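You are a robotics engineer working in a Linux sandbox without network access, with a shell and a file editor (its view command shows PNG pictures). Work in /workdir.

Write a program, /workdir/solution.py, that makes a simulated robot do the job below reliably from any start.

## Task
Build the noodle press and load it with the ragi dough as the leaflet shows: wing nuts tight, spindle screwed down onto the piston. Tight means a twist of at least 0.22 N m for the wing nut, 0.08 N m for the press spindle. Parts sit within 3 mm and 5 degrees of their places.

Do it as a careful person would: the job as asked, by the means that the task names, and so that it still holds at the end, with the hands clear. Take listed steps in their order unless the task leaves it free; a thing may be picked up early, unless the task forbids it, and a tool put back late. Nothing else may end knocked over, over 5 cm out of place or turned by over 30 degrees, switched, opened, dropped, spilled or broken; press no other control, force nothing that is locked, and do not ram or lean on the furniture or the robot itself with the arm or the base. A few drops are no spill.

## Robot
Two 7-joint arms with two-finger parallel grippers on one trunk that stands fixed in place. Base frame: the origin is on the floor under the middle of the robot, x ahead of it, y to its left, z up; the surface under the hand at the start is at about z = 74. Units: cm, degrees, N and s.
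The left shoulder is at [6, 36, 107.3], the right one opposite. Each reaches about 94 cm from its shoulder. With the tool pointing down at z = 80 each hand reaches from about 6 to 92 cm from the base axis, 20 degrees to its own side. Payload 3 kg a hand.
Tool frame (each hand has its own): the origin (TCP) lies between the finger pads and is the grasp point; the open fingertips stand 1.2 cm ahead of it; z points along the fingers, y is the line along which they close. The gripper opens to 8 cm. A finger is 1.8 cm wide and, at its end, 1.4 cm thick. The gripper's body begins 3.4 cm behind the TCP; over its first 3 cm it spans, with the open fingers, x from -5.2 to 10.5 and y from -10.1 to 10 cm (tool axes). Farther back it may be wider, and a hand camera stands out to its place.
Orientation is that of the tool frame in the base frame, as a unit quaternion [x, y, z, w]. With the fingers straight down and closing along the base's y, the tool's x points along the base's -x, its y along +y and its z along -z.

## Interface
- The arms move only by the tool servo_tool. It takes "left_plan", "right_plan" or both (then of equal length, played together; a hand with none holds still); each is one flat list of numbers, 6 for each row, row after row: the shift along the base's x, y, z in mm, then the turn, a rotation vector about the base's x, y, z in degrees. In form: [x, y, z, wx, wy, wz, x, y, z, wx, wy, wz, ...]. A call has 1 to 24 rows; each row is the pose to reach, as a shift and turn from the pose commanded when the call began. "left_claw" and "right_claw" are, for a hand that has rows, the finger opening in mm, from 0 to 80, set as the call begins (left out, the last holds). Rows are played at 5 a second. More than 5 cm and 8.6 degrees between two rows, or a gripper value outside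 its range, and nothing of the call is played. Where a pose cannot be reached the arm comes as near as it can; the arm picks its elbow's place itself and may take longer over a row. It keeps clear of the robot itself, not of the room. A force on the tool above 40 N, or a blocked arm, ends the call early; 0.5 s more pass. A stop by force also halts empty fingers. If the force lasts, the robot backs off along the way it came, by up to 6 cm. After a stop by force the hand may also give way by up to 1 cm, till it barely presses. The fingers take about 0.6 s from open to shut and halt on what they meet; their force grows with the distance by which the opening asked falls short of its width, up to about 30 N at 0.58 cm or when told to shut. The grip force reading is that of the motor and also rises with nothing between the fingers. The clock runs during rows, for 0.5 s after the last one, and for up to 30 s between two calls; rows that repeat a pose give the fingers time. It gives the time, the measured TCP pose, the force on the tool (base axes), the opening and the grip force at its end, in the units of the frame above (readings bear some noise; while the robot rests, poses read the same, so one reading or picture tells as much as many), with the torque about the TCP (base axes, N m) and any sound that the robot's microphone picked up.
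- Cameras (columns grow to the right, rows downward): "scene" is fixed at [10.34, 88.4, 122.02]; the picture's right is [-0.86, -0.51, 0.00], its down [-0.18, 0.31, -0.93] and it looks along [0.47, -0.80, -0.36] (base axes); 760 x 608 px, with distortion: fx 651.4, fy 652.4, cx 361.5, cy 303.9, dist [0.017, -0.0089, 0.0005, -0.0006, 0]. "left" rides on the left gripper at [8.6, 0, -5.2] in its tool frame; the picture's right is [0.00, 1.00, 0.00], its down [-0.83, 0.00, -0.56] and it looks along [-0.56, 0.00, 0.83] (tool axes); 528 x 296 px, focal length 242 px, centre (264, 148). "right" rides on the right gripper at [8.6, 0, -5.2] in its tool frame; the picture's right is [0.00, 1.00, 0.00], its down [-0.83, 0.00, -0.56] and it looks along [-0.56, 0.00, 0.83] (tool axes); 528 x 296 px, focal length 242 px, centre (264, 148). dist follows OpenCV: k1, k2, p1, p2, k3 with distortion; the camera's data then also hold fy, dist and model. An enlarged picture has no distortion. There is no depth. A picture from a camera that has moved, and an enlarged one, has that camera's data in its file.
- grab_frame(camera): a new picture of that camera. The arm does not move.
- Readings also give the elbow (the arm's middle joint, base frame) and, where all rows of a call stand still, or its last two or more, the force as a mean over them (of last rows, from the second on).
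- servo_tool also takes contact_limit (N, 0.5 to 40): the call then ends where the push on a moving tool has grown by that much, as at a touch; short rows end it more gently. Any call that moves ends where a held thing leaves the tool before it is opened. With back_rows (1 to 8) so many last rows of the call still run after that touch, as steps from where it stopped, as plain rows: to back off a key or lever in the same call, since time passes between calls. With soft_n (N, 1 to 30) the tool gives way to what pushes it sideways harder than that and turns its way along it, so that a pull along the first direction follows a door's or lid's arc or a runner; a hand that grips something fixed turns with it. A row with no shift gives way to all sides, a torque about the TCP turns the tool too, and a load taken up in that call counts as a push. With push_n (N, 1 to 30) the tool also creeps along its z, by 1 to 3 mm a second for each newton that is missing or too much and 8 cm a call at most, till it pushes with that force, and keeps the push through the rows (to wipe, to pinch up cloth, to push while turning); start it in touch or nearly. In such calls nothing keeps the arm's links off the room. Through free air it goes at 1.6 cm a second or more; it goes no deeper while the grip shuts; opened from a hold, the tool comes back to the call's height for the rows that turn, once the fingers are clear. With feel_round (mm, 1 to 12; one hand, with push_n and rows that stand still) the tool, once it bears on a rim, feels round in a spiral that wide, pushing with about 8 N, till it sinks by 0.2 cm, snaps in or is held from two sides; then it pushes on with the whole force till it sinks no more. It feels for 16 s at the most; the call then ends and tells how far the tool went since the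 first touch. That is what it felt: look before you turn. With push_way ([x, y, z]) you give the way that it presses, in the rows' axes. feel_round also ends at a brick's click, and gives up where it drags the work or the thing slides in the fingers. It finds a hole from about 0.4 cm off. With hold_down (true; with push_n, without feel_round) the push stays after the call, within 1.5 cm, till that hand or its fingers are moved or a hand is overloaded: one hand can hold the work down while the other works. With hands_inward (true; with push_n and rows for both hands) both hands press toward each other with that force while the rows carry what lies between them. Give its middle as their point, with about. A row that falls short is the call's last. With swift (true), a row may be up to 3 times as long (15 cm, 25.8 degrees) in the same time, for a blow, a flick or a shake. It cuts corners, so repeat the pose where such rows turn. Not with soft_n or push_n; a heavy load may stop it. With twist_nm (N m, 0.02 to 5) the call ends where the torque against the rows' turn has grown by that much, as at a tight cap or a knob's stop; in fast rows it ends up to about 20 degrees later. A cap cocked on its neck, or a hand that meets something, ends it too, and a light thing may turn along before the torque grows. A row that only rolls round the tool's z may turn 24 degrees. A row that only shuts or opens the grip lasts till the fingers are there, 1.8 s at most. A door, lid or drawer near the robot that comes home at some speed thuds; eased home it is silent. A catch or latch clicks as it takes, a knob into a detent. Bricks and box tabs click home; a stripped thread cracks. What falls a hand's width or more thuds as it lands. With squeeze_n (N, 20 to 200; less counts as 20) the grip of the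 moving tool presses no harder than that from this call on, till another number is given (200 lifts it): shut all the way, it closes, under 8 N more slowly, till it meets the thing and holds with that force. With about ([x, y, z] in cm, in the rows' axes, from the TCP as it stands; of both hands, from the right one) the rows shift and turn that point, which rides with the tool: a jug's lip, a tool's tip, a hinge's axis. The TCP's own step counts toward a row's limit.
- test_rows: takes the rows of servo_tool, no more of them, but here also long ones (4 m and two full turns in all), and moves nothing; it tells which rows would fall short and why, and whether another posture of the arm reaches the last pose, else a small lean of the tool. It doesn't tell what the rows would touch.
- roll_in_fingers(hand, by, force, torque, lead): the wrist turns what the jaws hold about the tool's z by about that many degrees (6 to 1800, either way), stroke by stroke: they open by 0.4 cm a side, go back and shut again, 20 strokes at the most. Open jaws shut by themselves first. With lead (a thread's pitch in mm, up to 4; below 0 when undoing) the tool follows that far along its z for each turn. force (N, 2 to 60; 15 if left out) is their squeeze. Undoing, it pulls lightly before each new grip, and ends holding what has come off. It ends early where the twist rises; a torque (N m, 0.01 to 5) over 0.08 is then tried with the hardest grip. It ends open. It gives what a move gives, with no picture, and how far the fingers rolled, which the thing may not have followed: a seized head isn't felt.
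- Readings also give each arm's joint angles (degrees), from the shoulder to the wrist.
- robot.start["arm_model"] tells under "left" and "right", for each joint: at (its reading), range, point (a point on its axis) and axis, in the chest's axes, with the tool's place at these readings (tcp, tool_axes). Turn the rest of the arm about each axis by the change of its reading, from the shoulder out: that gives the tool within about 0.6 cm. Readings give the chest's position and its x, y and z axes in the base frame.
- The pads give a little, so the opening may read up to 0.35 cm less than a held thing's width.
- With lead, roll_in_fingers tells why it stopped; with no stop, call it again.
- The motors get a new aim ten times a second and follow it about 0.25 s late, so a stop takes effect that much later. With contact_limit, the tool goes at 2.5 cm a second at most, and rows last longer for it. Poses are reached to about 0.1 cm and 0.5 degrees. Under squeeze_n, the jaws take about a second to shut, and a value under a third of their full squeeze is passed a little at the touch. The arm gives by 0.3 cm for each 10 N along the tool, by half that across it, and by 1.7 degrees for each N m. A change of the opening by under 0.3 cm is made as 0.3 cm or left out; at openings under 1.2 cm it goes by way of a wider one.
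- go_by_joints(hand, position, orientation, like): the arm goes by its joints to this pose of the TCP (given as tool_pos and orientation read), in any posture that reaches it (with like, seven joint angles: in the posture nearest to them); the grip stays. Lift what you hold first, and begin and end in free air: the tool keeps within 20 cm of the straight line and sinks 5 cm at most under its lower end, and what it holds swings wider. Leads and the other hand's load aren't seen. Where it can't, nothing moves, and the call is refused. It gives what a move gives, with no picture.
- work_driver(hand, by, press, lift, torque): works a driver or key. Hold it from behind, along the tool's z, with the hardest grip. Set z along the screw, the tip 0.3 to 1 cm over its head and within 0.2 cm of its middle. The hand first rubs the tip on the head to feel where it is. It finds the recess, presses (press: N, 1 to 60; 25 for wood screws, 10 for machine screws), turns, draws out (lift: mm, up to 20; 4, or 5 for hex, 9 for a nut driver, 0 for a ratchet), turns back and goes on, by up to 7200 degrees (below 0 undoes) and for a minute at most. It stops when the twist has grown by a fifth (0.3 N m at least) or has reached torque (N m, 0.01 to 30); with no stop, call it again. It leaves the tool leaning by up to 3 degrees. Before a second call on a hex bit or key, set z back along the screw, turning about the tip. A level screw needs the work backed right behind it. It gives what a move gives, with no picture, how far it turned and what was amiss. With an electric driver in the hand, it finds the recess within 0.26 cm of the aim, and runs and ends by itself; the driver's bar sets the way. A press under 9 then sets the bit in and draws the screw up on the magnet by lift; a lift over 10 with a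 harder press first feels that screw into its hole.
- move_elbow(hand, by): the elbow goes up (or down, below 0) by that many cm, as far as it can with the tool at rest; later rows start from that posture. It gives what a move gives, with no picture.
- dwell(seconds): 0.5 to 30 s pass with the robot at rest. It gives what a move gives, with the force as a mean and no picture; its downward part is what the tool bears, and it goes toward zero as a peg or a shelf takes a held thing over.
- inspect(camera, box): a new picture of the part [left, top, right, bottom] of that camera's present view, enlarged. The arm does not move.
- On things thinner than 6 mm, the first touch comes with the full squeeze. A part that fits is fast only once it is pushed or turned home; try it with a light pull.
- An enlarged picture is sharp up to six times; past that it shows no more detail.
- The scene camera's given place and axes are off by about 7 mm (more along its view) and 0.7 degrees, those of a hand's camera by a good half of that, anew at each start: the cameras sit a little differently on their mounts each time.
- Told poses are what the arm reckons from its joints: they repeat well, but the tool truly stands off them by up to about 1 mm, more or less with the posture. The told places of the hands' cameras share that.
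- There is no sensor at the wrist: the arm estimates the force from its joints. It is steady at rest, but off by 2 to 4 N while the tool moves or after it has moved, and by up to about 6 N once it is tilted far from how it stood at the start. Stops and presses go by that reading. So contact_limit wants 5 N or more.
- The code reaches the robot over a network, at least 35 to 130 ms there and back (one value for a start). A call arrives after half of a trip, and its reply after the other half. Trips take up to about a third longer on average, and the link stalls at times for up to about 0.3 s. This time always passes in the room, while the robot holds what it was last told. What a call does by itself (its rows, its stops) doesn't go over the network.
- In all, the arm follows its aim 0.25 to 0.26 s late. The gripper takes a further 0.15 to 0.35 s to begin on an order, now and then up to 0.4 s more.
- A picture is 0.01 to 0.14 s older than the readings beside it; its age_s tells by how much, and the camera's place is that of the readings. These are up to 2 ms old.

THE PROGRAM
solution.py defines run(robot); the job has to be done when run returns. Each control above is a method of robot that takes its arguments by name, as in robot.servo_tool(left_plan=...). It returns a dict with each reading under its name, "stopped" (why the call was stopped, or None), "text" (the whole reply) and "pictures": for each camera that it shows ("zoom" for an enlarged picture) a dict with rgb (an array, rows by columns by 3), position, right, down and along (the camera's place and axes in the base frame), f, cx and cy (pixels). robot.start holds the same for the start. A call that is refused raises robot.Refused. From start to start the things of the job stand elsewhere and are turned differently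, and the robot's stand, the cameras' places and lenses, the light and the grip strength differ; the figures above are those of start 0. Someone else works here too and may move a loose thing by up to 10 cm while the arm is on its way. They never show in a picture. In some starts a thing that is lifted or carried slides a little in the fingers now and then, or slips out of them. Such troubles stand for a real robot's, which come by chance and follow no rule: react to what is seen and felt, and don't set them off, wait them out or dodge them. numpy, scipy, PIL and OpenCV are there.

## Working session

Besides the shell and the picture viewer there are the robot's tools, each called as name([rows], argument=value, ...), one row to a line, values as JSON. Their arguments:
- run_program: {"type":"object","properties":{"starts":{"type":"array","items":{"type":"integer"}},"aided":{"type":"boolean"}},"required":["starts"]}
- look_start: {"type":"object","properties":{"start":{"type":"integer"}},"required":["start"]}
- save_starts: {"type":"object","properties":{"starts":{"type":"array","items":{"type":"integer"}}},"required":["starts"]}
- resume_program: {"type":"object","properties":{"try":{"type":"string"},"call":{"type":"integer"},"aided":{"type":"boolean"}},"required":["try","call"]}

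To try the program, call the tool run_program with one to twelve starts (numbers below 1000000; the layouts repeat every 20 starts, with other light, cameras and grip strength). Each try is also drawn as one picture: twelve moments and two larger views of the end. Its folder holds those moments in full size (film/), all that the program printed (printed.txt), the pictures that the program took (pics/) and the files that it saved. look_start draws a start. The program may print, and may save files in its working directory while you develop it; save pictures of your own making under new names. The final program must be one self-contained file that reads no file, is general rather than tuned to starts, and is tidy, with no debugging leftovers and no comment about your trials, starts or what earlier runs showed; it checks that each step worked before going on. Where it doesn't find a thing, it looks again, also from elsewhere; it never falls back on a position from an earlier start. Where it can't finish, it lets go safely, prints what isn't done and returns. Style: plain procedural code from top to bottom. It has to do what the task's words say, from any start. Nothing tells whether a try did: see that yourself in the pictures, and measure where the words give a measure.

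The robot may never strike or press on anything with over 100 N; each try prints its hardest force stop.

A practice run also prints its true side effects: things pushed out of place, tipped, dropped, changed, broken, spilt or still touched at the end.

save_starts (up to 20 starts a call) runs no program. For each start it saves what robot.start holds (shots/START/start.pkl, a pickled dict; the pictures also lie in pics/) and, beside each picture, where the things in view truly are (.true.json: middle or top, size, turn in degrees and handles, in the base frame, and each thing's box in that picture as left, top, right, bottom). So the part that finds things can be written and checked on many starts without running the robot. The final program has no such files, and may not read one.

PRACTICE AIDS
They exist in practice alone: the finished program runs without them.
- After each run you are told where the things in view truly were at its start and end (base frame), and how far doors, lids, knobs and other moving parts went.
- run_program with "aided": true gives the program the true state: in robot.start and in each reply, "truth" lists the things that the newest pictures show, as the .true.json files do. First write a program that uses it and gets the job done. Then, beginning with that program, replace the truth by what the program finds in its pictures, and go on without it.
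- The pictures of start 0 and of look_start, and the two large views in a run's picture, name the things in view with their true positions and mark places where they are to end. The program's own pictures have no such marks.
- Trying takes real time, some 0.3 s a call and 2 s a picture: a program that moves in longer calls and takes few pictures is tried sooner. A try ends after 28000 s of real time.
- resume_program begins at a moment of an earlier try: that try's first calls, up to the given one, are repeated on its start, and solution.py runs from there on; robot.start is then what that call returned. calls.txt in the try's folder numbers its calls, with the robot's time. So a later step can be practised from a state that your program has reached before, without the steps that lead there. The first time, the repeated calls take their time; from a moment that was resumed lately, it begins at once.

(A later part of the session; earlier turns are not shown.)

```bash
cd /workdir; ls; ls src dev runs | head -100; cat build.sh; wc -l src/*.py dev/*.py; cat src/a_head.py src/b_shapes.py
```

```text
build.sh
dev
lay.py
pics
runs
shots
solution.py
src
start0
truth.py
dev:
base0.py
cal1.py
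cal2.npy
cal2.py
cal3.npy
cal3.py
cal4.npy
cal4.py
dbg.py
dims.py
e1.py
e2.py
e3.py
fit0.py
leaf.py
lib.py
mos.py
s1.py
t1.py
t2.py
t3.py
t4.py
t5.py
t6.py
t7.py
t8.py
t9.py
util.py
v1.py
v2.py
v3.py
x1.py

runs:
002_start0
003_start0
004_start0
005_start7
006_start7
007_start11
007_start7
008_start0
008_start1
008_start10
008_start2
008_start3
008_start4
008_start5
008_start6
008_start8
008_start9
009_start0
009_start7
010_start7

src:
a_head.py
b_shapes.py
c_fit.py
d_find.py
e_move.py
f_survey.py
g_grip.py
#!/bin/bash
cd /workdir; cat src/*.py dev/dbg.py $1 > solution.py; python -c "compile(open('solution.py').read(),'s','exec')"
   66 src/a_head.py
  169 src/b_shapes.py
  213 src/c_fit.py
  179 src/d_find.py
  176 src/e_move.py
   81 src/f_survey.py
   44 src/g_grip.py
   57 dev/base0.py
   43 dev/cal1.py
   66 dev/cal2.py
   80 dev/cal3.py
   86 dev/cal4.py
   33 dev/dbg.py
   24 dev/dims.py
   18 dev/e1.py
   27 dev/e2.py
   30 dev/e3.py
   52 dev/fit0.py
   15 dev/leaf.py
   26 dev/lib.py
    7 dev/mos.py
   22 dev/s1.py
   14 dev/t1.py
   12 dev/t2.py
   17 dev/t3.py
   18 dev/t4.py
   33 dev/t5.py
   14 dev/t6.py
   16 dev/t7.py
   37 dev/t8.py
   14 dev/t9.py
   21 dev/util.py
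   14 dev/v1.py
    8 dev/v2.py
   32 dev/v3.py
   53 dev/x1.py
 1817 total
"""Builds the noodle press and loads it with the dough, in the order of the leaflet.

Lengths are in cm and angles in degrees. A pose is a 4 x 4 matrix in the robot's base frame.
Parts are found by fitting the edges of their known shapes to the hand cameras' pictures.
"""
import cv2
import numpy as np
from scipy.spatial.transform import Rotation

HANDS = ("left", "right")
state = {}


# ---------------------------------------------------------------- poses

def shift(x=0.0, y=0.0, z=0.0):
    pose = np.eye(4)
    pose[:3, 3] = x, y, z
    return pose


def turn(x=0.0, y=0.0, z=0.0):
    pose = np.eye(4)
    pose[:3, :3] = cv2.Rodrigues(np.radians([x, y, z]).astype(float))[0]
    return pose


def inverse(pose):
    return np.linalg.inv(pose)


def apply(pose, points):
    return np.asarray(points, float) @ pose[:3, :3].T + pose[:3, 3]


def rotation_vector(pose):
    return Rotation.from_matrix(pose[:3, :3]).as_rotvec(degrees=True)


def unit(vectors):
    return vectors / (np.linalg.norm(vectors, axis=-1, keepdims=True) + 1e-12)


def heading(vector):
    return float(np.degrees(np.arctan2(vector[1], vector[0])))


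def wrap(angle, period=360.0):
    return (angle + period / 2) % period - period / 2


def distance(a, b):
    """The level distance between the origins of two poses."""
    return float(np.linalg.norm(a[:2, 3] - b[:2, 3]))


def lean(pose):
    """The angle between a pose's z axis and the vertical."""
    return float(np.degrees(np.arccos(np.clip(abs(pose[2, 2]), 0, 1))))


def pointing_down(place, yaw, tilt=0.0):
    """A tool pose. The camera looks along the yaw; a positive tilt raises it."""
    return shift(*place) @ turn(z=yaw) @ turn(y=tilt) @ np.diag([-1.0, 1, -1, 1])


# ---------------------------------------------------------------- shapes

def solid_of(outline, profile, holes=(), at=np.eye(4), creases=(0, -1), spacing=0.15):
    """A convex solid: an anticlockwise outline, scaled at each (height, scale) of a profile.

    It is kept as face planes and as points along its edges, each with the edge's direction, the
    normals of the two faces that meet there and whether it is a crease, which shows even where
    it is no outline. Holes are (x, y, radius) and count only as edges on the two end faces.
    """
    outline = np.asarray(outline, float)
    rings = [np.c_[outline * scale, np.full(len(outline), height)] for height, scale in profile]
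    walls = [unit(np.cross(np.roll(low, -1, 0) - low, high - low)) for low, high in zip(rings, rings[1:])]
    up = np.tile([0.0, 0, 1], (len(outline), 1))
    runs = []
    for i, (ring, below, above) in enumerate(zip(rings, [-up, *walls], [*walls, up])):
        faces = (above, below) if i else (below, above)
        runs.append((ring, np.roll(ring, -1, 0), *faces, i in creases or i - len(rings) in creases))
    for low, high, wall in zip(rings, rings[1:], walls):
        runs.append((low, high, np.roll(wall, 1, 0), wall, False))
    for x, y, radius in holes:
        rim = circle(radius, x, y)
        for (height, _), side in ((profile[0], -1), (profile[-1], 1)):
            ring, face = np.c_[rim, np.full(len(rim), height)], np.tile([0.0, 0, side], (len(rim), 1))
            runs.append((ring, np.roll(ring, -1, 0), face, face, True))
    edges = []
    for starts, ends, faces, others, crease in runs:
        counts = np.maximum(1, np.round(np.linalg.norm(ends - starts, axis=1) / spacing)).astype(int)
        which = np.repeat(np.arange(len(starts)), counts)
        parts = np.concatenate([(np.arange(count) + 0.5) / count for count in counts])[:, None]
        vectors = [v[which] @ at[:3, :3].T for v in (unit(ends - starts), faces, others)]
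        edges.append(np.c_[apply(at, starts[which] + (ends - starts)[which] * parts), *vectors, np.full(len(which), crease)])
    planes = np.vstack([*(np.c_[wall, -(wall * ring).sum(1)] for wall, ring in zip(walls, rings)),
                        [0, 0, 1, -profile[-1][0]], [0, 0, -1, profile[0][0]]])
    return {"edges": np.vstack(edges), "planes": planes @ inverse(at), "corners": apply(at, np.vstack(rings))}


def circle(radius, x=0.0, y=0.0):
    angles = np.linspace(0, 2 * np.pi, int(np.clip(radius * 20, 28, 72)), endpoint=False)
    return np.c_[np.cos(angles), np.sin(angles)] * radius / np.cos(angles[1] / 2) ** 0.5 + [x, y]


def lathe(*profile, hole=0.0, **more):
    """A round solid through the given (radius, height) points."""
    first = profile[0][0]
    return solid_of(circle(first), [(z, r / first) for r, z in profile], [(0, 0, hole)] if hole else (), **more)


def drum(radius, bottom, top, **more):
    return lathe((radius, bottom), (radius, top), **more)


def slab(outline, bottom, top, **more):
    return solid_of(outline, [(bottom, 1), (top, 1)], **more)


def box(xs, ys, zs, **more):
    return slab([(xs[0], ys[0]), (xs[1], ys[0]), (xs[1], ys[1]), (xs[0], ys[1])], *zs, **more)


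def gap_to(solid, points):
    """How far the points lie outside a solid; below zero inside."""
    return (points @ solid["planes"][:, :3].T + solid["planes"][:, 3]).max(1)


def shape(*solids):
    """Joins solids, leaving out the edges that lie in or on another one of them."""
    edges = []
    for solid in solids:
        own = solid["edges"]
        inward = own[:, :3] - 0.03 * own[:, 6:9] + 0.03 * own[:, 9:12]
        keep = np.ones(len(own), bool)
        for other in solids:
            if other is not solid:
                keep &= gap_to(other, inward) > 0
        edges.append(own[keep])
    corners = np.vstack([solid["corners"] for solid in solids])
    middle = (corners.min(0) + corners.max(0)) / 2
    return {"solids": solids, "edges": np.vstack(edges), "middle": middle,
            "radius": float(np.linalg.norm(corners - middle, axis=1).max())}


def three_arms(inner):
    angles = np.linspace(-np.pi / 2, np.pi / 2, 25)
    tip = np.c_[ROD_CIRCLE + 1.3 * np.cos(angles), 1.3 * np.sin(angles)]
    outline = np.vstack([[inner, -1.3], tip, [inner, 1.3]])
    return [slab(outline, 0, PLATE, holes=[(ROD_CIRCLE, 0, 0.44)], at=turn(z=a)) for a in (0, 120, 240)]


ROD_CIRCLE = 6.8
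ROD_TOP = 15.92
BASE_TOP = 1.74
LEG = 5.5
SLEEVE = 6.2
PLATE = 0.8
FLANGE = 1.15
SPINDLE_BAR = 8.35
RODS = [turn(z=a) @ shift(ROD_CIRCLE) for a in (0, 120, 240)]
WING = [(0.6, 0.35), (0.9, 0.35), (1.42, 0.48), (1.98, 1.3), (2.07, 1.55), (1.97, 2.05), (1.68, 2.19),
        (1.18, 1.97), (0.6, 0.96)]

DISC = shape(lathe((8.77, -0.04), (8.77, 1.47), (8.57, BASE_TOP), creases=()), drum(4.6, BASE_TOP, 2.18, hole=4.34))
POSTS = shape(*[lathe((0.4, BASE_TOP), (0.4, ROD_TOP - 1.05), (0.4, ROD_TOP - 0.17), (0.3, ROD_TOP),
                      at=rod, creases=(1, -1), spacing=0.25) for rod in RODS])
SHAPES = {
    "base": shape(*DISC["solids"], *POSTS["solids"]),
    "leg": shape(drum(1.15, 0, LEG, hole=0.44)),
    "dish": shape(lathe((3.85, 0), (4.98, 2.37), hole=4.68)),
    "cradle": shape(drum(4.0, 0, PLATE, hole=2.81), *three_arms(3.5)),
    "barrel": shape(drum(2.73, 0, 6.0, hole=2.55), drum(3.21, FLANGE, 1.56)),
    "die": shape(drum(2.36, 0.07, 1.15, hole=2.21)),
    "dough": shape(lathe((1.7, 0), (1.92, 0.3), (1.92, 2.77), (1.65, 3.1), creases=())),
    "piston": shape(drum(2.34, 0.1, 0.92), drum(0.78, 0.92, 3.14)),
    "sleeve": shape(drum(0.9, 0, SLEEVE, hole=0.44)),
    "head plate": shape(drum(2.6, 0, PLATE), drum(1.7, PLATE, 2.0, hole=0.73), *three_arms(2.0)),
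    "wing nut": shape(drum(0.88, 0, 1.12, hole=0.4),
                      *[slab(WING, -0.15, 0.15, at=turn(z=a) @ turn(x=90)) for a in (0, 180)]),
    "spindle": shape(drum(0.7, 0, 7.4, creases=()), drum(0.98, 7.4, 9.2),
                     drum(0.67, -4.0, 4.0, at=shift(z=SPINDLE_BAR) @ turn(y=90))),
    "saucer": shape(lathe((2.6, 0), (4.2, 0.7))),
    "pad": shape(drum(3.9, 0, 1.4)),
    "block": shape(drum(3.15, 0, 4.05)),
    "leaflet": shape(box((0, 0.3), (-21, 21), (0, 29.7), at=shift(z=0.2) @ turn(y=27.5), spacing=0.6)),
}


def filled(form):
    """Points all over the surface of a shape."""
    corners = np.vstack([solid["corners"] for solid in form["solids"]])
    cell = float(np.clip(form["radius"] / 16, 0.4, 1.0))
    axes = [np.arange(low, high + cell, cell) for low, high in zip(corners.min(0), corners.max(0))]
    grid = np.stack(np.meshgrid(*axes), -1).reshape(-1, 3)
    points = [corners, form["edges"][:, :3]]
    for solid in form["solids"]:
        gaps = grid @ solid["planes"][:, :3].T + solid["planes"][:, 3]
        near = np.abs(gaps.max(1)) < cell / 2
        faces = solid["planes"][gaps[near].argmax(1), :3]
        flat = grid[near] - faces * gaps[near].max(1)[:, None]
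        points.append(flat[gap_to(solid, flat) < 0.01])
    points = np.vstack(points)
    return points[np.unique(np.round(points / 0.3), axis=0, return_index=True)[1]]


CLOUDS = {kind: filled(form) for kind, form in SHAPES.items()}

def beam(section, low, high, axis):
    """A convex section, given in the other two axes in their turn, drawn out along the x or the y axis."""
    frame = np.eye(4)
    frame[:3, :3] = np.roll(np.eye(3), -1 - axis, 1)
    return slab(section, low, high, at=frame, spacing=5)


# The gripper without its fingers, in the tool frame: body, side box, camera, stalk, flange and plug.
HAND_BODY = [
    beam([(-11, -3.1), (-6, -2.6), (-3.4, -1.8), (-3.4, 1.8), (-6, 2.6), (-11, 3.1)], -10.2, 10.2, 1),
    box((-5.2, 0), (-1.6, 1.6), (-8.3, -4.5), spacing=5),
    box((7.9, 10.9), (-1.3, 1.3), (-8.0, -4.3), spacing=5),
    beam([(-10, 2), (-8, 2), (-5.5, 9), (-7.5, 9)], -0.7, 0.7, 1),
    box((-3.6, 3.6), (-8.8, 0), (-15.5, -11), spacing=5),
    box((-2, 2), (0, 10.5), (-13, -8), spacing=5),
    drum(4.5, -22, -11, spacing=5),
]
FINGER = [(0, -3.7), (2.6, -3.7), (2.6, -2.5), (1.4, 1.2), (0, 1.2)]


def fingers(gap, margin=0.0):
    section = np.array(FINGER) + [gap / 2, 0] + margin * np.array([(-1, 0), (1, 0), (1, 0), (1, 1), (-1, 1)])
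    return [beam(side, -0.95 - margin, 0.95 + margin, 0) for side in (section, section[::-1] * [-1, 1])]
```

```bash
cd /workdir; cat src/c_fit.py src/d_find.py
```

```text
# ---------------------------------------------------------------- fitting shapes to pictures

TINT = 1.0


def prepared(raw, hand):
    """A picture with its camera's told pose and a smoothed, logarithmic copy to look for edges in."""
    told = shift(*raw["position"])
    told[:3, :3] = Rotation.from_matrix(np.array([raw["right"], raw["down"], raw["along"]]).T).as_matrix()
    smooth = cv2.GaussianBlur(np.log(raw["rgb"].astype(np.float32) + 25), (0, 0), 1.0)
    smooth += TINT * (smooth - smooth.mean(2, keepdims=True))
    grain = float(np.median(np.linalg.norm(smooth[:, 2:] - smooth[:, :-2], axis=2))) / 2
    return {"hand": hand, "told": told, "rgb": raw["rgb"], "smooth": smooth, "faint": max(0.008, 3 * grain),
            "f": raw["f"], "centre": np.array([raw["cx"], raw["cy"]]), "blockers": []}


def camera(picture):
    return picture["told"] @ state["mount"][picture["hand"]]


def project(picture, points):
    """The pixels and depths of points."""
    local = apply(inverse(camera(picture)), points)
    depth = np.maximum(local[..., 2:], 0.5)
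    return picture["centre"] + picture["f"] * local[..., :2] / depth, depth[..., 0]


def in_frame(picture, pixels, border=3):
    height, width = picture["rgb"].shape[:2]
    return ((pixels > border) & (pixels < [width - border, height - border])).all(-1)


def sample(image, pixels):
    pixels = (pixels - 0.5).astype(np.float32)
    return cv2.remap(image, pixels[..., 0], pixels[..., 1], cv2.INTER_LINEAR, borderMode=cv2.BORDER_REPLICATE)


def hidden(form, pose, eye, points, shrink):
    """Which of the points a shape hides from the eye."""
    eye, points = apply(inverse(pose), eye), apply(inverse(pose), points)
    rays = unit(points - eye)
    offset = form["middle"] - eye
    near = np.flatnonzero(offset @ offset - (rays @ offset) ** 2 < (form["radius"] + 0.3) ** 2)
    result = np.zeros(len(points), bool)
    for solid in form["solids"] if len(near) else ():
        planes = solid["planes"]
        start = planes[:, :3] @ eye + planes[:, 3] + shrink
        end = points[near] @ planes[:, :3].T + planes[:, 3] + shrink
        crossing = start / np.where(np.abs(start - end) < 1e-9, 1e-9, start - end)
        enters = np.where(start > 0, np.where(end > 0, 2.0, crossing), 0.0).max(1)
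        leaves = np.where((start <= 0) & (end > 0), crossing, 1.0).min(1)
        result[near[enters < leaves]] = True
    return result


def outline_of(form, eye):
    """The edge points of a shape that show from an eye, given in the shape's own frame."""
    edges = form["edges"]
    toward = eye - edges[:, :3]
    first, second = (edges[:, 6:9] * toward).sum(1) > 0, (edges[:, 9:12] * toward).sum(1) > 0
    edges = edges[(first != second) | (first & second & (edges[:, 12] > 0))]
    return edges[~hidden(form, np.eye(4), eye, edges[:, :3], 0.025)]


def visible_edges(picture, form, pose, blockers=()):
    """The edge points of a shape that a picture can show, and their directions, in the base frame."""
    eye = camera(picture)[:3, 3]
    edges = outline_of(form, apply(inverse(pose), eye))
    points, directions = apply(pose, edges[:, :3]), edges[:, 3:6] @ pose[:3, :3].T
    keep = in_frame(picture, project(picture, points)[0])
    for other, other_pose in [*picture["blockers"], *blockers]:
        if keep.any():
            keep[keep] = ~hidden(other, other_pose, eye, points[keep], 0.025)
    return points[keep], directions[keep]


def edge_normals(picture, points, directions):
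    pixels, depth = project(picture, points)
    along = unit(project(picture, points + 0.01 * directions)[0] - pixels)
    return pixels, depth, along, np.c_[-along[:, 1], along[:, 0]]


def match_edges(picture, points, directions, reach):
    """Looks across each expected edge for a real one, no farther than reach.

    Gives for each point the way across the edge in space, how far the real edge lies that way,
    whether there is one, and the size of a pixel there.
    """
    pixels, depth, along, across = edge_normals(picture, points, directions)
    pixel = depth / picture["f"]
    span = max(2.5, reach / np.median(pixel))
    steps = np.arange(-span - 1, span + 1.01, 0.5)
    lines = pixels[:, None] + across[:, None] * steps[:, None]
    before, middle, after = (sample(picture["smooth"], lines + k * along[:, None]) for k in (-1.5, 0, 1.5))
    profile = (before + middle + after) / 3
    slope = np.linalg.norm(profile[:, 2:] - profile[:, :-2], axis=2)
    drift = np.linalg.norm(after - before, axis=2)[:, 2:-2] / 3
    strength, steps = slope[:, 1:-1], steps[2:-2]
    peaks = (strength >= slope[:, 2:]) & (strength > slope[:, :-2]) & (strength > picture["faint"])
    peaks &= drift < 0.5 * strength
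    merit = np.where(peaks, np.sqrt(np.minimum(strength, 0.1)) * np.exp(-(steps / span) ** 2), 0)
    best, rows = merit.argmax(1), np.arange(len(points))
    a, b, c = (slope[rows, best + k] for k in range(3))
    offset = steps[best] + np.clip(0.25 * (a - c) / np.minimum(a - 2 * b + c, -1e-9), -0.25, 0.25)
    ray = (pixels - picture["centre"]) / picture["f"]
    way = np.c_[across, -(across * ray).sum(1)] @ camera(picture)[:3, :3].T
    return way, offset * pixel, merit.max(1) > 0, pixel


def edge_equations(picture, form, pose, reach, blockers=()):
    """Weighted equations way * movement = offset for the edge points of a shape in one picture."""
    points, directions = visible_edges(picture, form, pose, blockers)
    if len(points) < 8:
        return np.zeros((0, 3)), np.zeros((0, 3)), np.zeros(0), np.zeros(0), np.zeros(0, bool)
    way, offset, found, pixel = match_edges(picture, points, directions, reach)
    noise = 0.015 + 0.4 * pixel
    weight = found / (1 + (offset / np.maximum(0.4 * reach, noise)) ** 2) ** 2 / noise ** 2
    return points, way, offset, weight * min(1.0, 40 / len(points)), found & (np.abs(offset) < 0.04 + pixel)


def rigid_rows(points, way, frame):
    """How a small shift and turn (in degrees) of a frame moves points along their ways."""
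    axes = frame[:3, :3]
    return np.c_[way @ axes, np.radians(np.cross(points - frame[:3, 3], way) @ axes)]


def moved(pose, frame, step):
    return frame @ shift(*step[:3]) @ turn(*step[3:]) @ inverse(frame) @ pose


def fit(pictures, form, guess, freedom, reach=0.4, frame=None, blockers=()):
    """Fits a shape to pictures. Gives its pose and the share of its edges that were matched.

    Freedom is how far the guess may be off along and about the axes of the frame.
    """
    frame = shift(*guess[:3, 3]) if frame is None else frame
    prior = np.diag(1 / np.square(freedom))
    total, matched = np.zeros(6), []
    for share in (1, 1, 0.6, 0.6, 0.35, 0.2, 0.1):
        pose = moved(guess, frame, total)
        normal, pull, matched = prior.copy(), -prior @ total, []
        for picture in pictures:
            points, way, offset, weight, good = edge_equations(picture, form, pose, reach * share, blockers)
            rows = rigid_rows(points, way, frame @ shift(*total[:3]))
            normal += rows.T @ (rows * weight[:, None])
            pull += rows.T @ (offset * weight)
            matched.extend(good)
        if len(matched) < 20:
            return guess, 0.0
        total += np.linalg.solve(normal, pull)
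    return moved(guess, frame, total), float(np.mean(matched))


def share_of(result):
    return result[1]


def best_shift(pictures, form, pose, shifts, step):
    """Tries a shape at these shifts of a pose. Gives the best pose and the contrast across its edges there."""
    contrast, count = np.zeros(len(shifts)), np.zeros(len(shifts))
    for picture in pictures:
        edges = outline_of(form, apply(inverse(pose), camera(picture)[:3, 3]))
        edges = edges[::1 + len(edges) // 200]
        points = apply(pose, edges[:, :3])
        _, depth, _, across = edge_normals(picture, points, edges[:, 3:6] @ pose[:3, :3].T)
        pixels = project(picture, points + shifts[:, None])[0]
        width = max(1.0, 0.7 * step * picture["f"] / float(np.median(depth)))
        smooth = cv2.GaussianBlur(picture["smooth"], (0, 0), 0.5 * width)
        change = np.linalg.norm(sample(smooth, pixels + width * across) - sample(smooth, pixels - width * across), axis=2)
        shown = in_frame(picture, pixels)
        contrast += (shown * change / (change + 0.1)).sum(1)
        count += shown.sum(1)
    score = contrast / (count + 0.2 * count.max() + 1)
    return shift(*shifts[score.argmax()]) @ pose, float(score.max())


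def slid(pictures, form, pose, reach):
    """The pose, shifted level by up to reach to where the pictures' edges match the shape's best."""
    line = np.linspace(-reach, reach, 25)
    return best_shift(pictures, form, pose, np.array([(x, y, 0) for x in line for y in line]), reach / 12)[0]


def calibrate(hand, sightings):
    """Finds how a hand's camera sits on its mount, from (picture, fitted pose) pairs of the press base.

    Each picture may be off by a small shift of its own, as the arm's posture errs. Gives the base's pose.
    """
    count = 12 + 3 * len(sightings)
    prior = np.diag(1 / np.square([0.6, 0.6, 0.6, 0.4, 0.4, 0.4, 2, 2, 0.1, 0.05, 0.05, 10] + [0.04] * (count - 12)))
    first = sightings[0][1]
    frame = shift(first[0, 3], first[1, 3], state["table"])
    guess = frame @ turn(z=heading(first[:3, 0]))
    matches = [edge_equations(picture, SHAPES["base"], pose, 0.05) for picture, pose in sightings]
    total = np.zeros(count)
    for _ in range(4):
        mount = shift(*total[:3]) @ turn(*total[3:6])
        normal, pull = prior.copy(), -prior @ total
        for i, ((picture, pose), (points, way, offset, weight, _)) in enumerate(zip(sightings, matches)):
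            own = slice(12 + 3 * i, 15 + 3 * i)
            base = shift(*total[own]) @ moved(guess, frame, total[6:12])
            base = base @ turn(z=120 * round(rotation_vector(inverse(base) @ pose)[2] / 120))
            expected = apply(camera(picture) @ inverse(picture["told"] @ mount) @ base @ inverse(pose), points)
            rows = np.zeros((len(points), count))
            rows[:, :6] = -rigid_rows(points, way, camera(picture))
            rows[:, 6:12] = rigid_rows(points, way, frame)
            rows[:, own] = way
            normal += rows.T @ (rows * weight[:, None])
            pull += rows.T @ ((offset - (way * (expected - points)).sum(1)) * weight)
        total += np.linalg.solve(normal, pull)
    state["mount"][hand] = shift(*total[:3]) @ turn(*total[3:6])
    return moved(guess, frame, total[6:12])


# ---------------------------------------------------------------- finding things on the table

def lying(radius, length):
    return shift(z=radius) @ turn(y=90) @ shift(z=-length / 2)


# The ways in which each thing can rest: its pose over a point of the table, the height of its
# plainest edges, and the turn after which it looks the same again (0 if it is round).
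RESTS = {
    "leaflet": [(np.eye(4), 0.3, 360)],
    "base": [(np.eye(4), 1.4, 120)],
    "cradle": [(shift(z=1.4), 2.2, 120), (np.eye(4), PLATE, 120)],
    "head plate": [(np.eye(4), PLATE, 120)],
    "dish": [(np.eye(4), 2.37, 0)],
    "spindle": [(np.eye(4), SPINDLE_BAR, 180)],
    "barrel": [(np.eye(4), 6.0, 0)],
    "dough": [(shift(z=0.4), 3.3, 0)],
    "piston": [(np.eye(4), 0.9, 0)],
    "die": [(np.eye(4), 1.2, 0)],
    "leg": [(np.eye(4), LEG, 0), (lying(1.15, LEG), 1.15, 180)],
    "sleeve": [(np.eye(4), SLEEVE, 0), (lying(0.9, SLEEVE), 0.9, 180)],
    "wing nut": [(lying(0.86, 2.2) @ turn(z=90), 1.0, 360), (np.eye(4), 1.3, 180)],
}
WORK_AREA = (15, 100, -55, 85)
COUNTS = {"leg": 3, "sleeve": 3, "wing nut": 3}
COLOURS = {"leaflet": "pale", "base": "green", "cradle": "brass", "head plate": "brass", "dish": "steel",
           "spindle": "brown", "barrel": "brass", "dough": "brown", "piston": "brass", "die": "steel",
           "leg": "black", "sleeve": "steel", "wing nut": "steel"}


def colour_of(picture, form, pose):
    """Warmth, greenness and lightness just inside a shape's edges, against the picture as a whole."""
    edges = outline_of(form, apply(inverse(pose), camera(picture)[:3, 3]))
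    edges = edges[(edges[:, 6:9] != edges[:, 9:12]).any(1)]
    pixels = project(picture, apply(pose, edges[:, :3] - 0.12 * (edges[:, 6:9] + edges[:, 9:12])))[0]
    pixels = pixels[in_frame(picture, pixels)]
    if len(pixels) < 5:
        return np.zeros(3)
    inside = sample(picture["smooth"], pixels[None])[0]
    around = picture["smooth"][::8, ::8].reshape(-1, 3)
    around = around[np.ptp(around, axis=1) <= max(0.5, np.percentile(np.ptp(around, axis=1), 10))]
    mix = np.array([[1, 0, -1], [-1, 1, 0], [1, 1, 1]]).T / [1 + TINT, 1 + TINT, 3]
    return np.median(inside @ mix, axis=0) - np.median(around @ mix, axis=0)


def has_colour(picture, kind, pose):
    warm, green, light = colour_of(picture, SHAPES[kind], pose)
    return {"green": green > 0.06, "brass": warm > 0.5, "brown": 0.15 < warm < 0.8 and green < -0.08,
            "black": light < -0.25 and abs(warm) < 0.3, "pale": light > 0.1 and warm < 0.5,
            "steel": warm < 0.4 and abs(green) < 0.15 and light > -0.3}[COLOURS[kind]]


def edge_map(picture, height, area, cell):
    """The edge directions of a picture laid onto a level plane, as doubled angles."""
    xs, ys = np.arange(area[0], area[1], cell), np.arange(area[2], area[3], cell)
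    pixels = project(picture, np.stack(np.broadcast_arrays(xs[:, None], ys[None], height), -1))[0]
    flat = cv2.GaussianBlur(sample(picture["smooth"], pixels), (0, 0), 0.8)
    dx, dy = cv2.Sobel(flat, -1, 0, 1) / 8, cv2.Sobel(flat, -1, 1, 0) / 8
    cosine, sine = (dx * dx - dy * dy).sum(2), 2 * (dx * dy).sum(2)
    power = np.hypot(cosine, sine) + 1e-9
    scale = in_frame(picture, pixels) / (power + 0.03 * np.sqrt(power))
    return (cosine * scale).astype(np.float32), (sine * scale).astype(np.float32)


def stencil(form, pose, level, cell):
    """The doubled angles of a shape's edges near one height, as seen from straight above."""
    edges = outline_of(form, apply(inverse(pose), [0, 0, 200.0]))
    points, directions = apply(pose, edges[:, :3]), edges[:, 3:6] @ pose[:3, :3].T
    keep = (np.abs(points[:, 2] - level) < 0.95) & (np.abs(directions[:, 2]) < 0.7)
    cells = np.round(points[keep, :2] / cell).astype(int)
    angles = 2 * np.arctan2(directions[keep, 0], -directions[keep, 1])
    half = np.abs(cells).max()
    layers = np.zeros((2, 2 * half + 1, 2 * half + 1), np.float32)
    for layer, values in zip(layers, (np.cos(angles), np.sin(angles))):
        np.add.at(layer, tuple((cells + half).T), values / len(cells))
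    return layers


def covered_area(picture, height, limits):
    eye = camera(picture)
    size = np.array(picture["rgb"].shape[1::-1])
    rays = np.c_[(np.array([[0, 0], [0, 1], [1, 0], [1, 1]]) * size - picture["centre"]) / picture["f"], np.ones(4)]
    rays = rays @ eye[:3, :3].T
    corners = eye[:3, 3] + rays * ((height - eye[2, 3]) / np.minimum(rays[:, 2], -0.2))[:, None]
    low, high = np.maximum(corners.min(0)[:2], limits[::2]), np.minimum(corners.max(0)[:2], limits[1::2])
    return low[0], high[0], low[1], high[1]


def candidates(picture, kind, rest, limits):
    """Poses at which a thing's plainest edges would explain edges of the picture, with their scores."""
    resting, level, period = rest
    form = SHAPES[kind]
    cell = 0.12 if form["radius"] < 4.5 else 0.2 if form["radius"] < 20 else 0.35
    area = covered_area(picture, state["table"] + level, limits)
    if min(area[1] - area[0], area[3] - area[2]) < 2:
        return []
    maps = edge_map(picture, state["table"] + level, area, cell)
    yaws = np.arange(0, period, 100 * cell / form["radius"] * 1.8) if period and kind != "base" else [0.0]
    if kind == "leaflet":
        yaws = np.arange(-30, 30.1, 1.5)
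    best, best_yaw = np.full(maps[0].shape, -1.0), np.zeros(maps[0].shape)
    for yaw in yaws:
        layers = stencil(form, turn(z=yaw) @ resting, level, cell)
        score = sum(cv2.filter2D(a, -1, b, borderType=cv2.BORDER_CONSTANT) for a, b in zip(maps, layers))
        best_yaw[score > best] = yaw
        best = np.maximum(best, score)
    window = np.ones((2 * int(1.0 / cell) + 1,) * 2, np.uint8)
    peaks = np.argwhere((best >= cv2.dilate(best, window)) & (best > 0.18))
    found = []
    for i, j in sorted(peaks, key=lambda peak: -best[tuple(peak)])[:12]:
        pose = shift(area[0] + i * cell, area[2] + j * cell, state["table"]) @ turn(z=best_yaw[i, j]) @ resting
        if has_colour(picture, kind, pose):
            found.append((float(best[i, j]), pose))
    return found


def showing(pictures, kind, pose):
    """The pictures in which a thing at this pose would show."""
    if kind == "leaflet":
        return [p for p in pictures if len(visible_edges(p, SHAPES[kind], pose)[0]) > 15]
    return [p for p in pictures if in_frame(p, project(p, apply(pose, SHAPES[kind]["middle"]))[0])]


def solids_of(things):
    return [(SHAPES[thing["kind"]], thing["pose"]) for thing in things]


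def refined(pictures, kind, pose, others, reach=0.5):
    """Fits a thing that rests on the table. Gives its pose and the share of its edges that were matched."""
    form, blockers = SHAPES[kind], solids_of(others)
    if kind == "leaflet":
        return fit(pictures, form, pose, [2, 2, 0.05, 0.05, 0.5, 5], 2 * reach, pose, blockers)
    frame = shift(*apply(pose, form["middle"])) @ turn(z=heading(pose[:3, 2]))
    if kind == "wing nut" and lean(pose) > 45:
        return fit(pictures, form, pose, [1, 1, 0.1, 8, 1, 15], reach, frame, blockers)
    if kind == "spindle":
        blockers.append((SHAPES["block"], pose))
    rise = 0.3 if kind in ("dough", "spindle") else 0.1
    return fit(pictures, form, pose, [1, 1, rise, 0.2, 0.2, 15], reach, frame, blockers)


def overlaps(kind, pose, others):
    """Whether a thing at this pose would stand in the place of another one."""
    points = apply(pose, np.vstack([SHAPES[kind]["edges"][::5, :3], SHAPES[kind]["middle"]]))
    for form, other in solids_of(others):
        local = apply(inverse(other), points)
        if np.linalg.norm(local - form["middle"], axis=1).min() < form["radius"]:
            if min(gap_to(solid, local).min() for solid in form["solids"]) < -0.25:
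                return True
    return False


def find(pictures, kind, others, limits=WORK_AREA, rests=None):
    """Everything in the pictures that could be of this kind, as (share of matched edges, pose), the best first."""
    seen = sorted(((score, number, pose) for number, rest in enumerate(rests or RESTS[kind]) for picture in pictures
                   for score, pose in candidates(picture, kind, rest, limits)), key=lambda item: -item[0])
    tried, results = [], []
    for _, number, pose in seen:
        if len(tried) >= 6 + 4 * COUNTS.get(kind, 1):
            break
        if any(number == n and distance(pose, p) < 1.0 for n, p in tried) or overlaps(kind, pose, others):
            continue
        views = showing(pictures, kind, pose)
        middle = apply(pose, [SHAPES[kind]["middle"]])
        if all(any(hidden(form, other, camera(p)[:3, 3], middle, 0)[0] for form, other in solids_of(others)) for p in views):
            continue
        tried.append((number, pose))
        if kind == "leaflet":
            pose = best_shift(views, SHAPES[kind], pose, np.arange(-30, 30, 0.4)[:, None] * pose[:3, 1], 0.6)[0]
        pose, share = refined(showing(pictures, kind, pose), kind, pose, others)
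        if not overlaps(kind, pose, others):
            results.append((share, pose))
    distinct = []
    for share, pose in sorted(results, key=lambda item: -item[0]):
        if not overlaps(kind, pose, [{"kind": kind, "pose": other} for _, other in distinct]):
            distinct.append((share, pose))
    return distinct
```

```bash
cd /workdir; cat src/e_move.py src/f_survey.py src/g_grip.py
```

```text
# ---------------------------------------------------------------- moving and looking

SHOULDERS = {"left": np.array([6, 36, 107.3]), "right": np.array([6, -36, 107.3])}
SIDE = {"left": 1, "right": -1}
CAMERA = shift(8.6, 0, -5.2) @ turn(y=-34.26) @ turn(z=90)
TRAVEL = 30.0


def command(name, **arguments):
    reply = getattr(state["robot"], name)(**arguments)
    if "left_tool_pos" in reply:
        state["reading"] = reply
    return reply


def tool(hand):
    pose = shift(*state["reading"][hand + "_tool_pos"])
    pose[:3, :3] = Rotation.from_quat(state["reading"][hand + "_orientation"]).as_matrix()
    return pose


def gap(hand):
    return state["reading"][hand + "_finger_gap"]


def force(hand):
    return np.array(state["reading"][hand + "_ft_force"])


def differs(a, b, length, angle):
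    return np.linalg.norm(a[:3, 3] - b[:3, 3]) > length or np.linalg.norm(rotation_vector(inverse(a) @ b)) > angle


def aim(hand):
    """The pose that the arm was last sent to, from which rows count."""
    sent = state["aim"].get(hand)
    return tool(hand) if sent is None or differs(sent, tool(hand), 0.5, 2.5) else sent


def play(hand, poses, opening=None, **options):
    """Sends a hand through poses in one call. Gives why it was stopped, or None."""
    start = aim(hand)
    rows = [np.r_[10 * (pose[:3, 3] - start[:3, 3]), rotation_vector(pose @ inverse(start))] for pose in poses]
    options[hand + "_plan"] = [round(float(value), 3) for value in np.ravel(rows)]
    if opening is not None:
        options[hand + "_claw"] = float(np.clip(10 * opening, 0, 80))
    stopped = command("servo_tool", **options).get("stopped")
    state["aim"][hand] = None if stopped or "push_n" in options or "soft_n" in options else poses[-1]
    return stopped


def wrist_turn(hand, pose):
    """How far the last joint stands from the middle of its range, roughly, with the tool at this pose."""
    return wrap(heading(pose[:3, 1]) - 90 - heading(pose[:3, 3] - SHOULDERS[hand]) + 45 * SIDE[hand])


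def path(hand, start, end, step=4.0, angle=7.5):
    """Poses along a straight line, turning the way round that the wrist allows."""
    swing = heading(end[:3, 3] - SHOULDERS[hand]) - heading(start[:3, 3] - SHOULDERS[hand])
    yaw = wrist_turn(hand, end) - wrist_turn(hand, start) + swing
    rest = rotation_vector(inverse(start) @ turn(z=-yaw) @ end)
    offset = end[:3, 3] - start[:3, 3]
    count = int(np.ceil(max(1, np.linalg.norm(offset) / step, np.hypot(yaw, np.linalg.norm(rest)) / angle)))
    spin = shift(*-start[:3, 3]) @ start
    return [shift(*(start[:3, 3] + offset * t)) @ turn(z=yaw * t) @ spin @ turn(*(rest * t))
            for t in np.arange(1, count + 1) / count]


def move(hand, *targets, step=4.0, opening=None, **options):
    """Moves a hand along straight lines through the targets. Gives why it was stopped, or None."""
    poses = []
    for target in targets:
        poses += path(hand, poses[-1] if poses else aim(hand), target, step)
    poses.append(poses[-1])
    for first in range(0, len(poses), 22):
        stopped = play(hand, poses[first:first + 22], opening, **options)
        if stopped:
            return stopped
    return None


def raised(pose, height):
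    """The pose, moved straight up to at least this height over the table."""
    return shift(z=max(0.0, state["table"] + height - pose[2, 3])) @ pose


def travel(hand, target, opening=None):
    """Goes up, across and down to a pose, with the other hand out of the way."""
    other = HANDS[hand == "left"]
    if state["working"] != hand:
        move(other, raised(aim(other), TRAVEL), pointing_down((34, 52 * SIDE[other], state["table"] + 40), 0))
        state["working"] = hand
    return move(hand, raised(aim(hand), TRAVEL), raised(target, TRAVEL), target, opening=opening)


def set_fingers(hand, opening, **options):
    return play(hand, [aim(hand)] * 5, opening, **options)


def photograph(hand, point=None, size=None):
    """A picture from a hand's camera: all of its view, or enlarged to this size round a point."""
    if point is None:
        raw = command("grab_frame", camera=hand)["pictures"][hand]
    else:
        lens = state["lens"][hand]
        local = apply(inverse(tool(hand) @ CAMERA @ state["mount"][hand]), point)
        whole = np.array(lens["rgb"].shape[1::-1])
        half = whole / 2 * np.clip(size * lens["f"] / max(local[2], 1) / whole[1], 1 / 6, 1)
        middle = np.clip([lens["cx"], lens["cy"]] + lens["f"] * local[:2] / max(local[2], 1), half, whole - half)
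        corners = [int(round(value)) for value in (*(middle - half), *(middle + half))]
        raw = command("inspect", camera=hand, box=corners)["pictures"]["zoom"]
    picture = prepared(raw, hand)
    picture["blockers"] = [({"solids": fingers(gap(hand), 0.15), "middle": np.zeros(3), "radius": 9}, tool(hand))]
    return picture


def viewpoint(point, away, yaw, slant):
    """The tool pose from which its camera looks at a point from this far away, slanted from the vertical."""
    pose = pointing_down((0, 0, 0), yaw, 34.26 - slant) @ CAMERA
    return shift(*(np.asarray(point) - pose[:3, 3] - away * pose[:3, 2])) @ pose @ inverse(CAMERA)


# ---------------------------------------------------------------- keeping clear

def arm_joints(hand, pose):
    """Where the wrist and the elbow will be, roughly, with the tool at this pose."""
    shoulder, back = SHOULDERS[hand], pose[:3, 3] - 20.7 * pose[:3, 2]
    wrist = back
    for _ in range(2):
        line = wrist - shoulder
        length = np.linalg.norm(line)
        along = (length ** 2 + 32.7 ** 2 - 39.3 ** 2) / (2 * length)
        elbow = shoulder + along * unit(line) + np.sqrt(max(0, 32.7 ** 2 - along ** 2)) * unit(np.cross(line, np.cross([0, 0, 1], line)))
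        wrist = back + 8.8 * unit(np.cross(pose[:3, 2], np.cross(elbow - back, pose[:3, 2])))
    return wrist, elbow


def reachable(hand, pose, margin=4.0):
    wrist = arm_joints(hand, pose)[0]
    return 21 < np.linalg.norm(wrist - SHOULDERS[hand]) < 72 - margin and abs(wrist_turn(hand, pose)) < 140


def gap_to_line(points, a, b):
    part = np.clip((points - a) @ (b - a) / ((b - a) @ (b - a)), 0, 1)
    return np.linalg.norm(points - a - part[:, None] * (b - a), axis=1)


def cloud_of(things):
    return np.vstack([apply(thing["pose"], CLOUDS[thing["kind"]]) for thing in things])


def clearance(hand, pose, solids, cloud):
    """The least distance, up to 2 cm, of a hand and forearm from the table and from a cloud of points.

    It counts the way straight down to the pose as well. The fingers may come close to the table.
    """
    least = min(2.0, *(apply(pose, solid["corners"])[:, 2].min() - state["table"] + 0.3 for solid in HAND_BODY))
    wrist, elbow = arm_joints(hand, pose)
    axle = unit(np.cross(pose[:3, 2], elbow - wrist))
    least = min(least, wrist[2] - 7 * abs(axle[2]) - 6 - state["table"])
    high = cloud[cloud[:, 2] > wrist[2] - 15]
    if len(high):
        least = min(least, gap_to_line(high, wrist - 7 * axle, wrist + 7 * axle).min() - 5.5,
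                    gap_to_line(high, wrist, elbow).min() - 6)
    near = cloud[np.linalg.norm(cloud[:, :2] - (pose[:3, 3] - 8 * pose[:3, 2])[:2], axis=1) < 14 + 0.2 * lean(pose)]
    for rise in (0, 1.5, 3, 5, 8):
        local = apply(inverse(shift(z=rise) @ pose), near[near[:, 2] > pose[2, 3] + rise - 4])
        for solid in solids:
            inside = ((local > solid["corners"].min(0) - least) & (local < solid["corners"].max(0) + least)).all(1)
            if inside.any():
                least = min(least, gap_to(solid, local[inside]).min())
        if least < 0:
            break
    return float(least)


# ---------------------------------------------------------------- getting to know the table

HOLDERS = {"cradle": "pad", "dough": "saucer", "spindle": "block"}


def survey(offset=0.0):
    """Pictures of the whole table from above, by both hands."""
    pictures = []
    rows = [(32, 3), (37, 14), (41, 25), (42, 37)]
    for hand, ys in (("right", (0, -28)), ("left", (56, 28))):
        for y in ys:
            for x, slant in rows:
                eye = np.array([x, y + offset, state["table"] + 47])
                pose = viewpoint(eye, 0, 0, slant)
                travel(hand, pose, opening=8)
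                pictures.append(photograph(hand, apply(pose @ CAMERA, [0, 0, 47]), 29))
            rows.reverse()
    return pictures


def sight_base(picture, guess, reach, swing):
    """Fits the base to one picture: its disc first, then its rods, turned by up to swing from the guess."""
    starts = [slid([picture], DISC, shift(z=rise) @ guess, reach) for rise in (-1, -0.5, 0, 0.5, 1)]
    pose = max((fit([picture], DISC, start, [1, 1, 1, 0.1, 0.1, 0.01], 0.4) for start in starts), key=share_of)[0]
    nudges = np.array([(x, y, 0) for x in (-0.12, 0, 0.12) for y in (-0.12, 0, 0.12)])
    turned = [best_shift([picture], POSTS, pose @ turn(z=yaw), nudges, 0.15) for yaw in np.arange(-swing, swing, 1.5)]
    pose = max(turned, key=share_of)[0]
    return max((fit([picture], SHAPES["base"], pose, [1, 1, 1, 0.5, 0.5, 5], reach) for reach in (0.3, 0.7)), key=share_of)


def calibrate_hand(hand, base):
    """Looks at the base from several sides to learn how the hand's camera sits. Gives the base's pose."""
    middle = base[:3, 3] + [0, 0, 8.5]
    ahead = heading(middle - SHOULDERS[hand])
    pictures = []
    for yaw, slant in ((0, 34), (-55, 42), (55, 42), (90, 25), (-90, 25), (0, 8), (0, 50)):
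        poses = [viewpoint(middle, away, ahead + yaw, slant) for away in (31, 35, 40)]
        poses = [pose for pose in poses if reachable(hand, pose, 2) and pose[2, 3] > state["table"] + 22]
        if poses:
            travel(hand, poses[0])
            pictures.append(photograph(hand, middle, 25))
    fits = [sight_base(picture, base, 1.8, 60) for picture in pictures]
    for _ in range(2):
        good = [(picture, pose) for picture, (pose, share) in zip(pictures, fits)
                if share > max(0.6, max(map(share_of, fits)) - 0.12)]
        if not good:
            return None
        base = calibrate(hand, good)
        fits = [fit([picture], SHAPES["base"], base, [0.3, 0.3, 0.3, 0.2, 0.2, 1], 0.3) for picture in pictures]
        trace('calib',hand,len(good),len(pictures),np.array([np.r_[(inverse(base)@p)[:3,3],q] for p,q in fits]).T.tolist().__repr__() if 0 else ' | '.join(str(np.r_[(inverse(base)@p)[:3,3],q]) for p,q in fits))
    return base


def take_stock(pictures):
    """Adds to the known things what is still missing and shows in the pictures."""
    for kind, rests in RESTS.items():
        missing = COUNTS.get(kind, 1) - sum(thing["kind"] == kind for thing in state["things"])
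        for share, pose in find(pictures, kind, state["things"], rests=rests[:1])[:missing] if missing else ():
            trace(kind,desc(pose),'%.2f'%share)
            if share > 0.45:
                state["things"].append({"kind": kind, "pose": pose})
                if kind in HOLDERS:
                    state["things"].append({"kind": HOLDERS[kind], "pose": shift(*pose[:2, 3], state["table"])})


def set_up(robot):
    state.update(robot=robot, reading=robot.start, lens=robot.start["pictures"], table=74.0, things=[], aim={},
                 working=None, mount={hand: np.eye(4) for hand in HANDS})


def get_to_know():
    pictures = survey()
    base = max((item for picture in pictures for item in candidates(picture, "base", RESTS["base"][0], WORK_AREA)),
               key=lambda item: item[0])[1]
    for hand in ("right", "left"):
        base = calibrate_hand(hand, base)
        trace(hand,'mount',desc(state['mount'][hand]),'base',desc(base))
    state["things"].append({"kind": "base", "pose": base})
    take_stock(pictures)


# ---------------------------------------------------------------- choosing grips

# For parts gripped from above across their axis: the height of the grip and their width there.
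ACROSS = {"leg": (5.0, 2.3), "sleeve": (5.5, 1.8), "barrel": (5.6, 5.46), "die": (1.75, 4.72), "dough": (2.7, 3.84),
          "piston": (3.1, 1.56), "head plate": (2.15, 3.4)}


def grips(kind):
    """The tool poses, in a part's own frame, in which it can be held, each with the width between the pads."""
    if kind in ACROSS:
        height, width = ACROSS[kind]
        return [(pointing_down((0, 0, height), yaw), width) for yaw in range(0, 360, 15)]
    if kind == "dish":
        return [(turn(z=a) @ shift(4.78, 0, 2.25) @ turn(y=24) @ pointing_down((0, 0, 0), side), 0.3)
                for a in range(0, 360, 15) for side in (90, -90)]
    if kind == "cradle":
        return [(turn(z=a + b) @ pointing_down((3.38, 0, 1.35), side), 1.2)
                for a in (60, 180, 300) for b in (-25, -12, 0, 12, 25) for side in (90, -90)]
    if kind == "wing nut":
        return [(pointing_down((0, 0, 1.7), yaw), 4.14) for yaw in (90, -90)]
    return [(pointing_down((0, 0, SPINDLE_BAR + 0.1), yaw), 1.96) for yaw in (0, 180)]


def hand_solids(opening):
    return HAND_BODY + fingers(opening)


def others_than(thing):
    return [other for other in state["things"] if other is not thing]


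def the(kind):
    return next(thing for thing in state["things"] if thing["kind"] == kind)


def merit(hand, pose, opening, cloud):
    """How good a tool pose is: its clearance, less a little for a wrist turned far. Below zero it won't do."""
    if not reachable(hand, pose) or not reachable(hand, raised(pose, TRAVEL), 1):
        return -1.0
    room = clearance(hand, pose, hand_solids(opening), cloud)
    ahead = wrap(heading(pose[:3, 1]) - 90 - heading(pose[:3, 3] - SHOULDERS[hand]))
    return room if room < 0.2 else min(room, 1.5) * (1 - abs(ahead) / 720)
```

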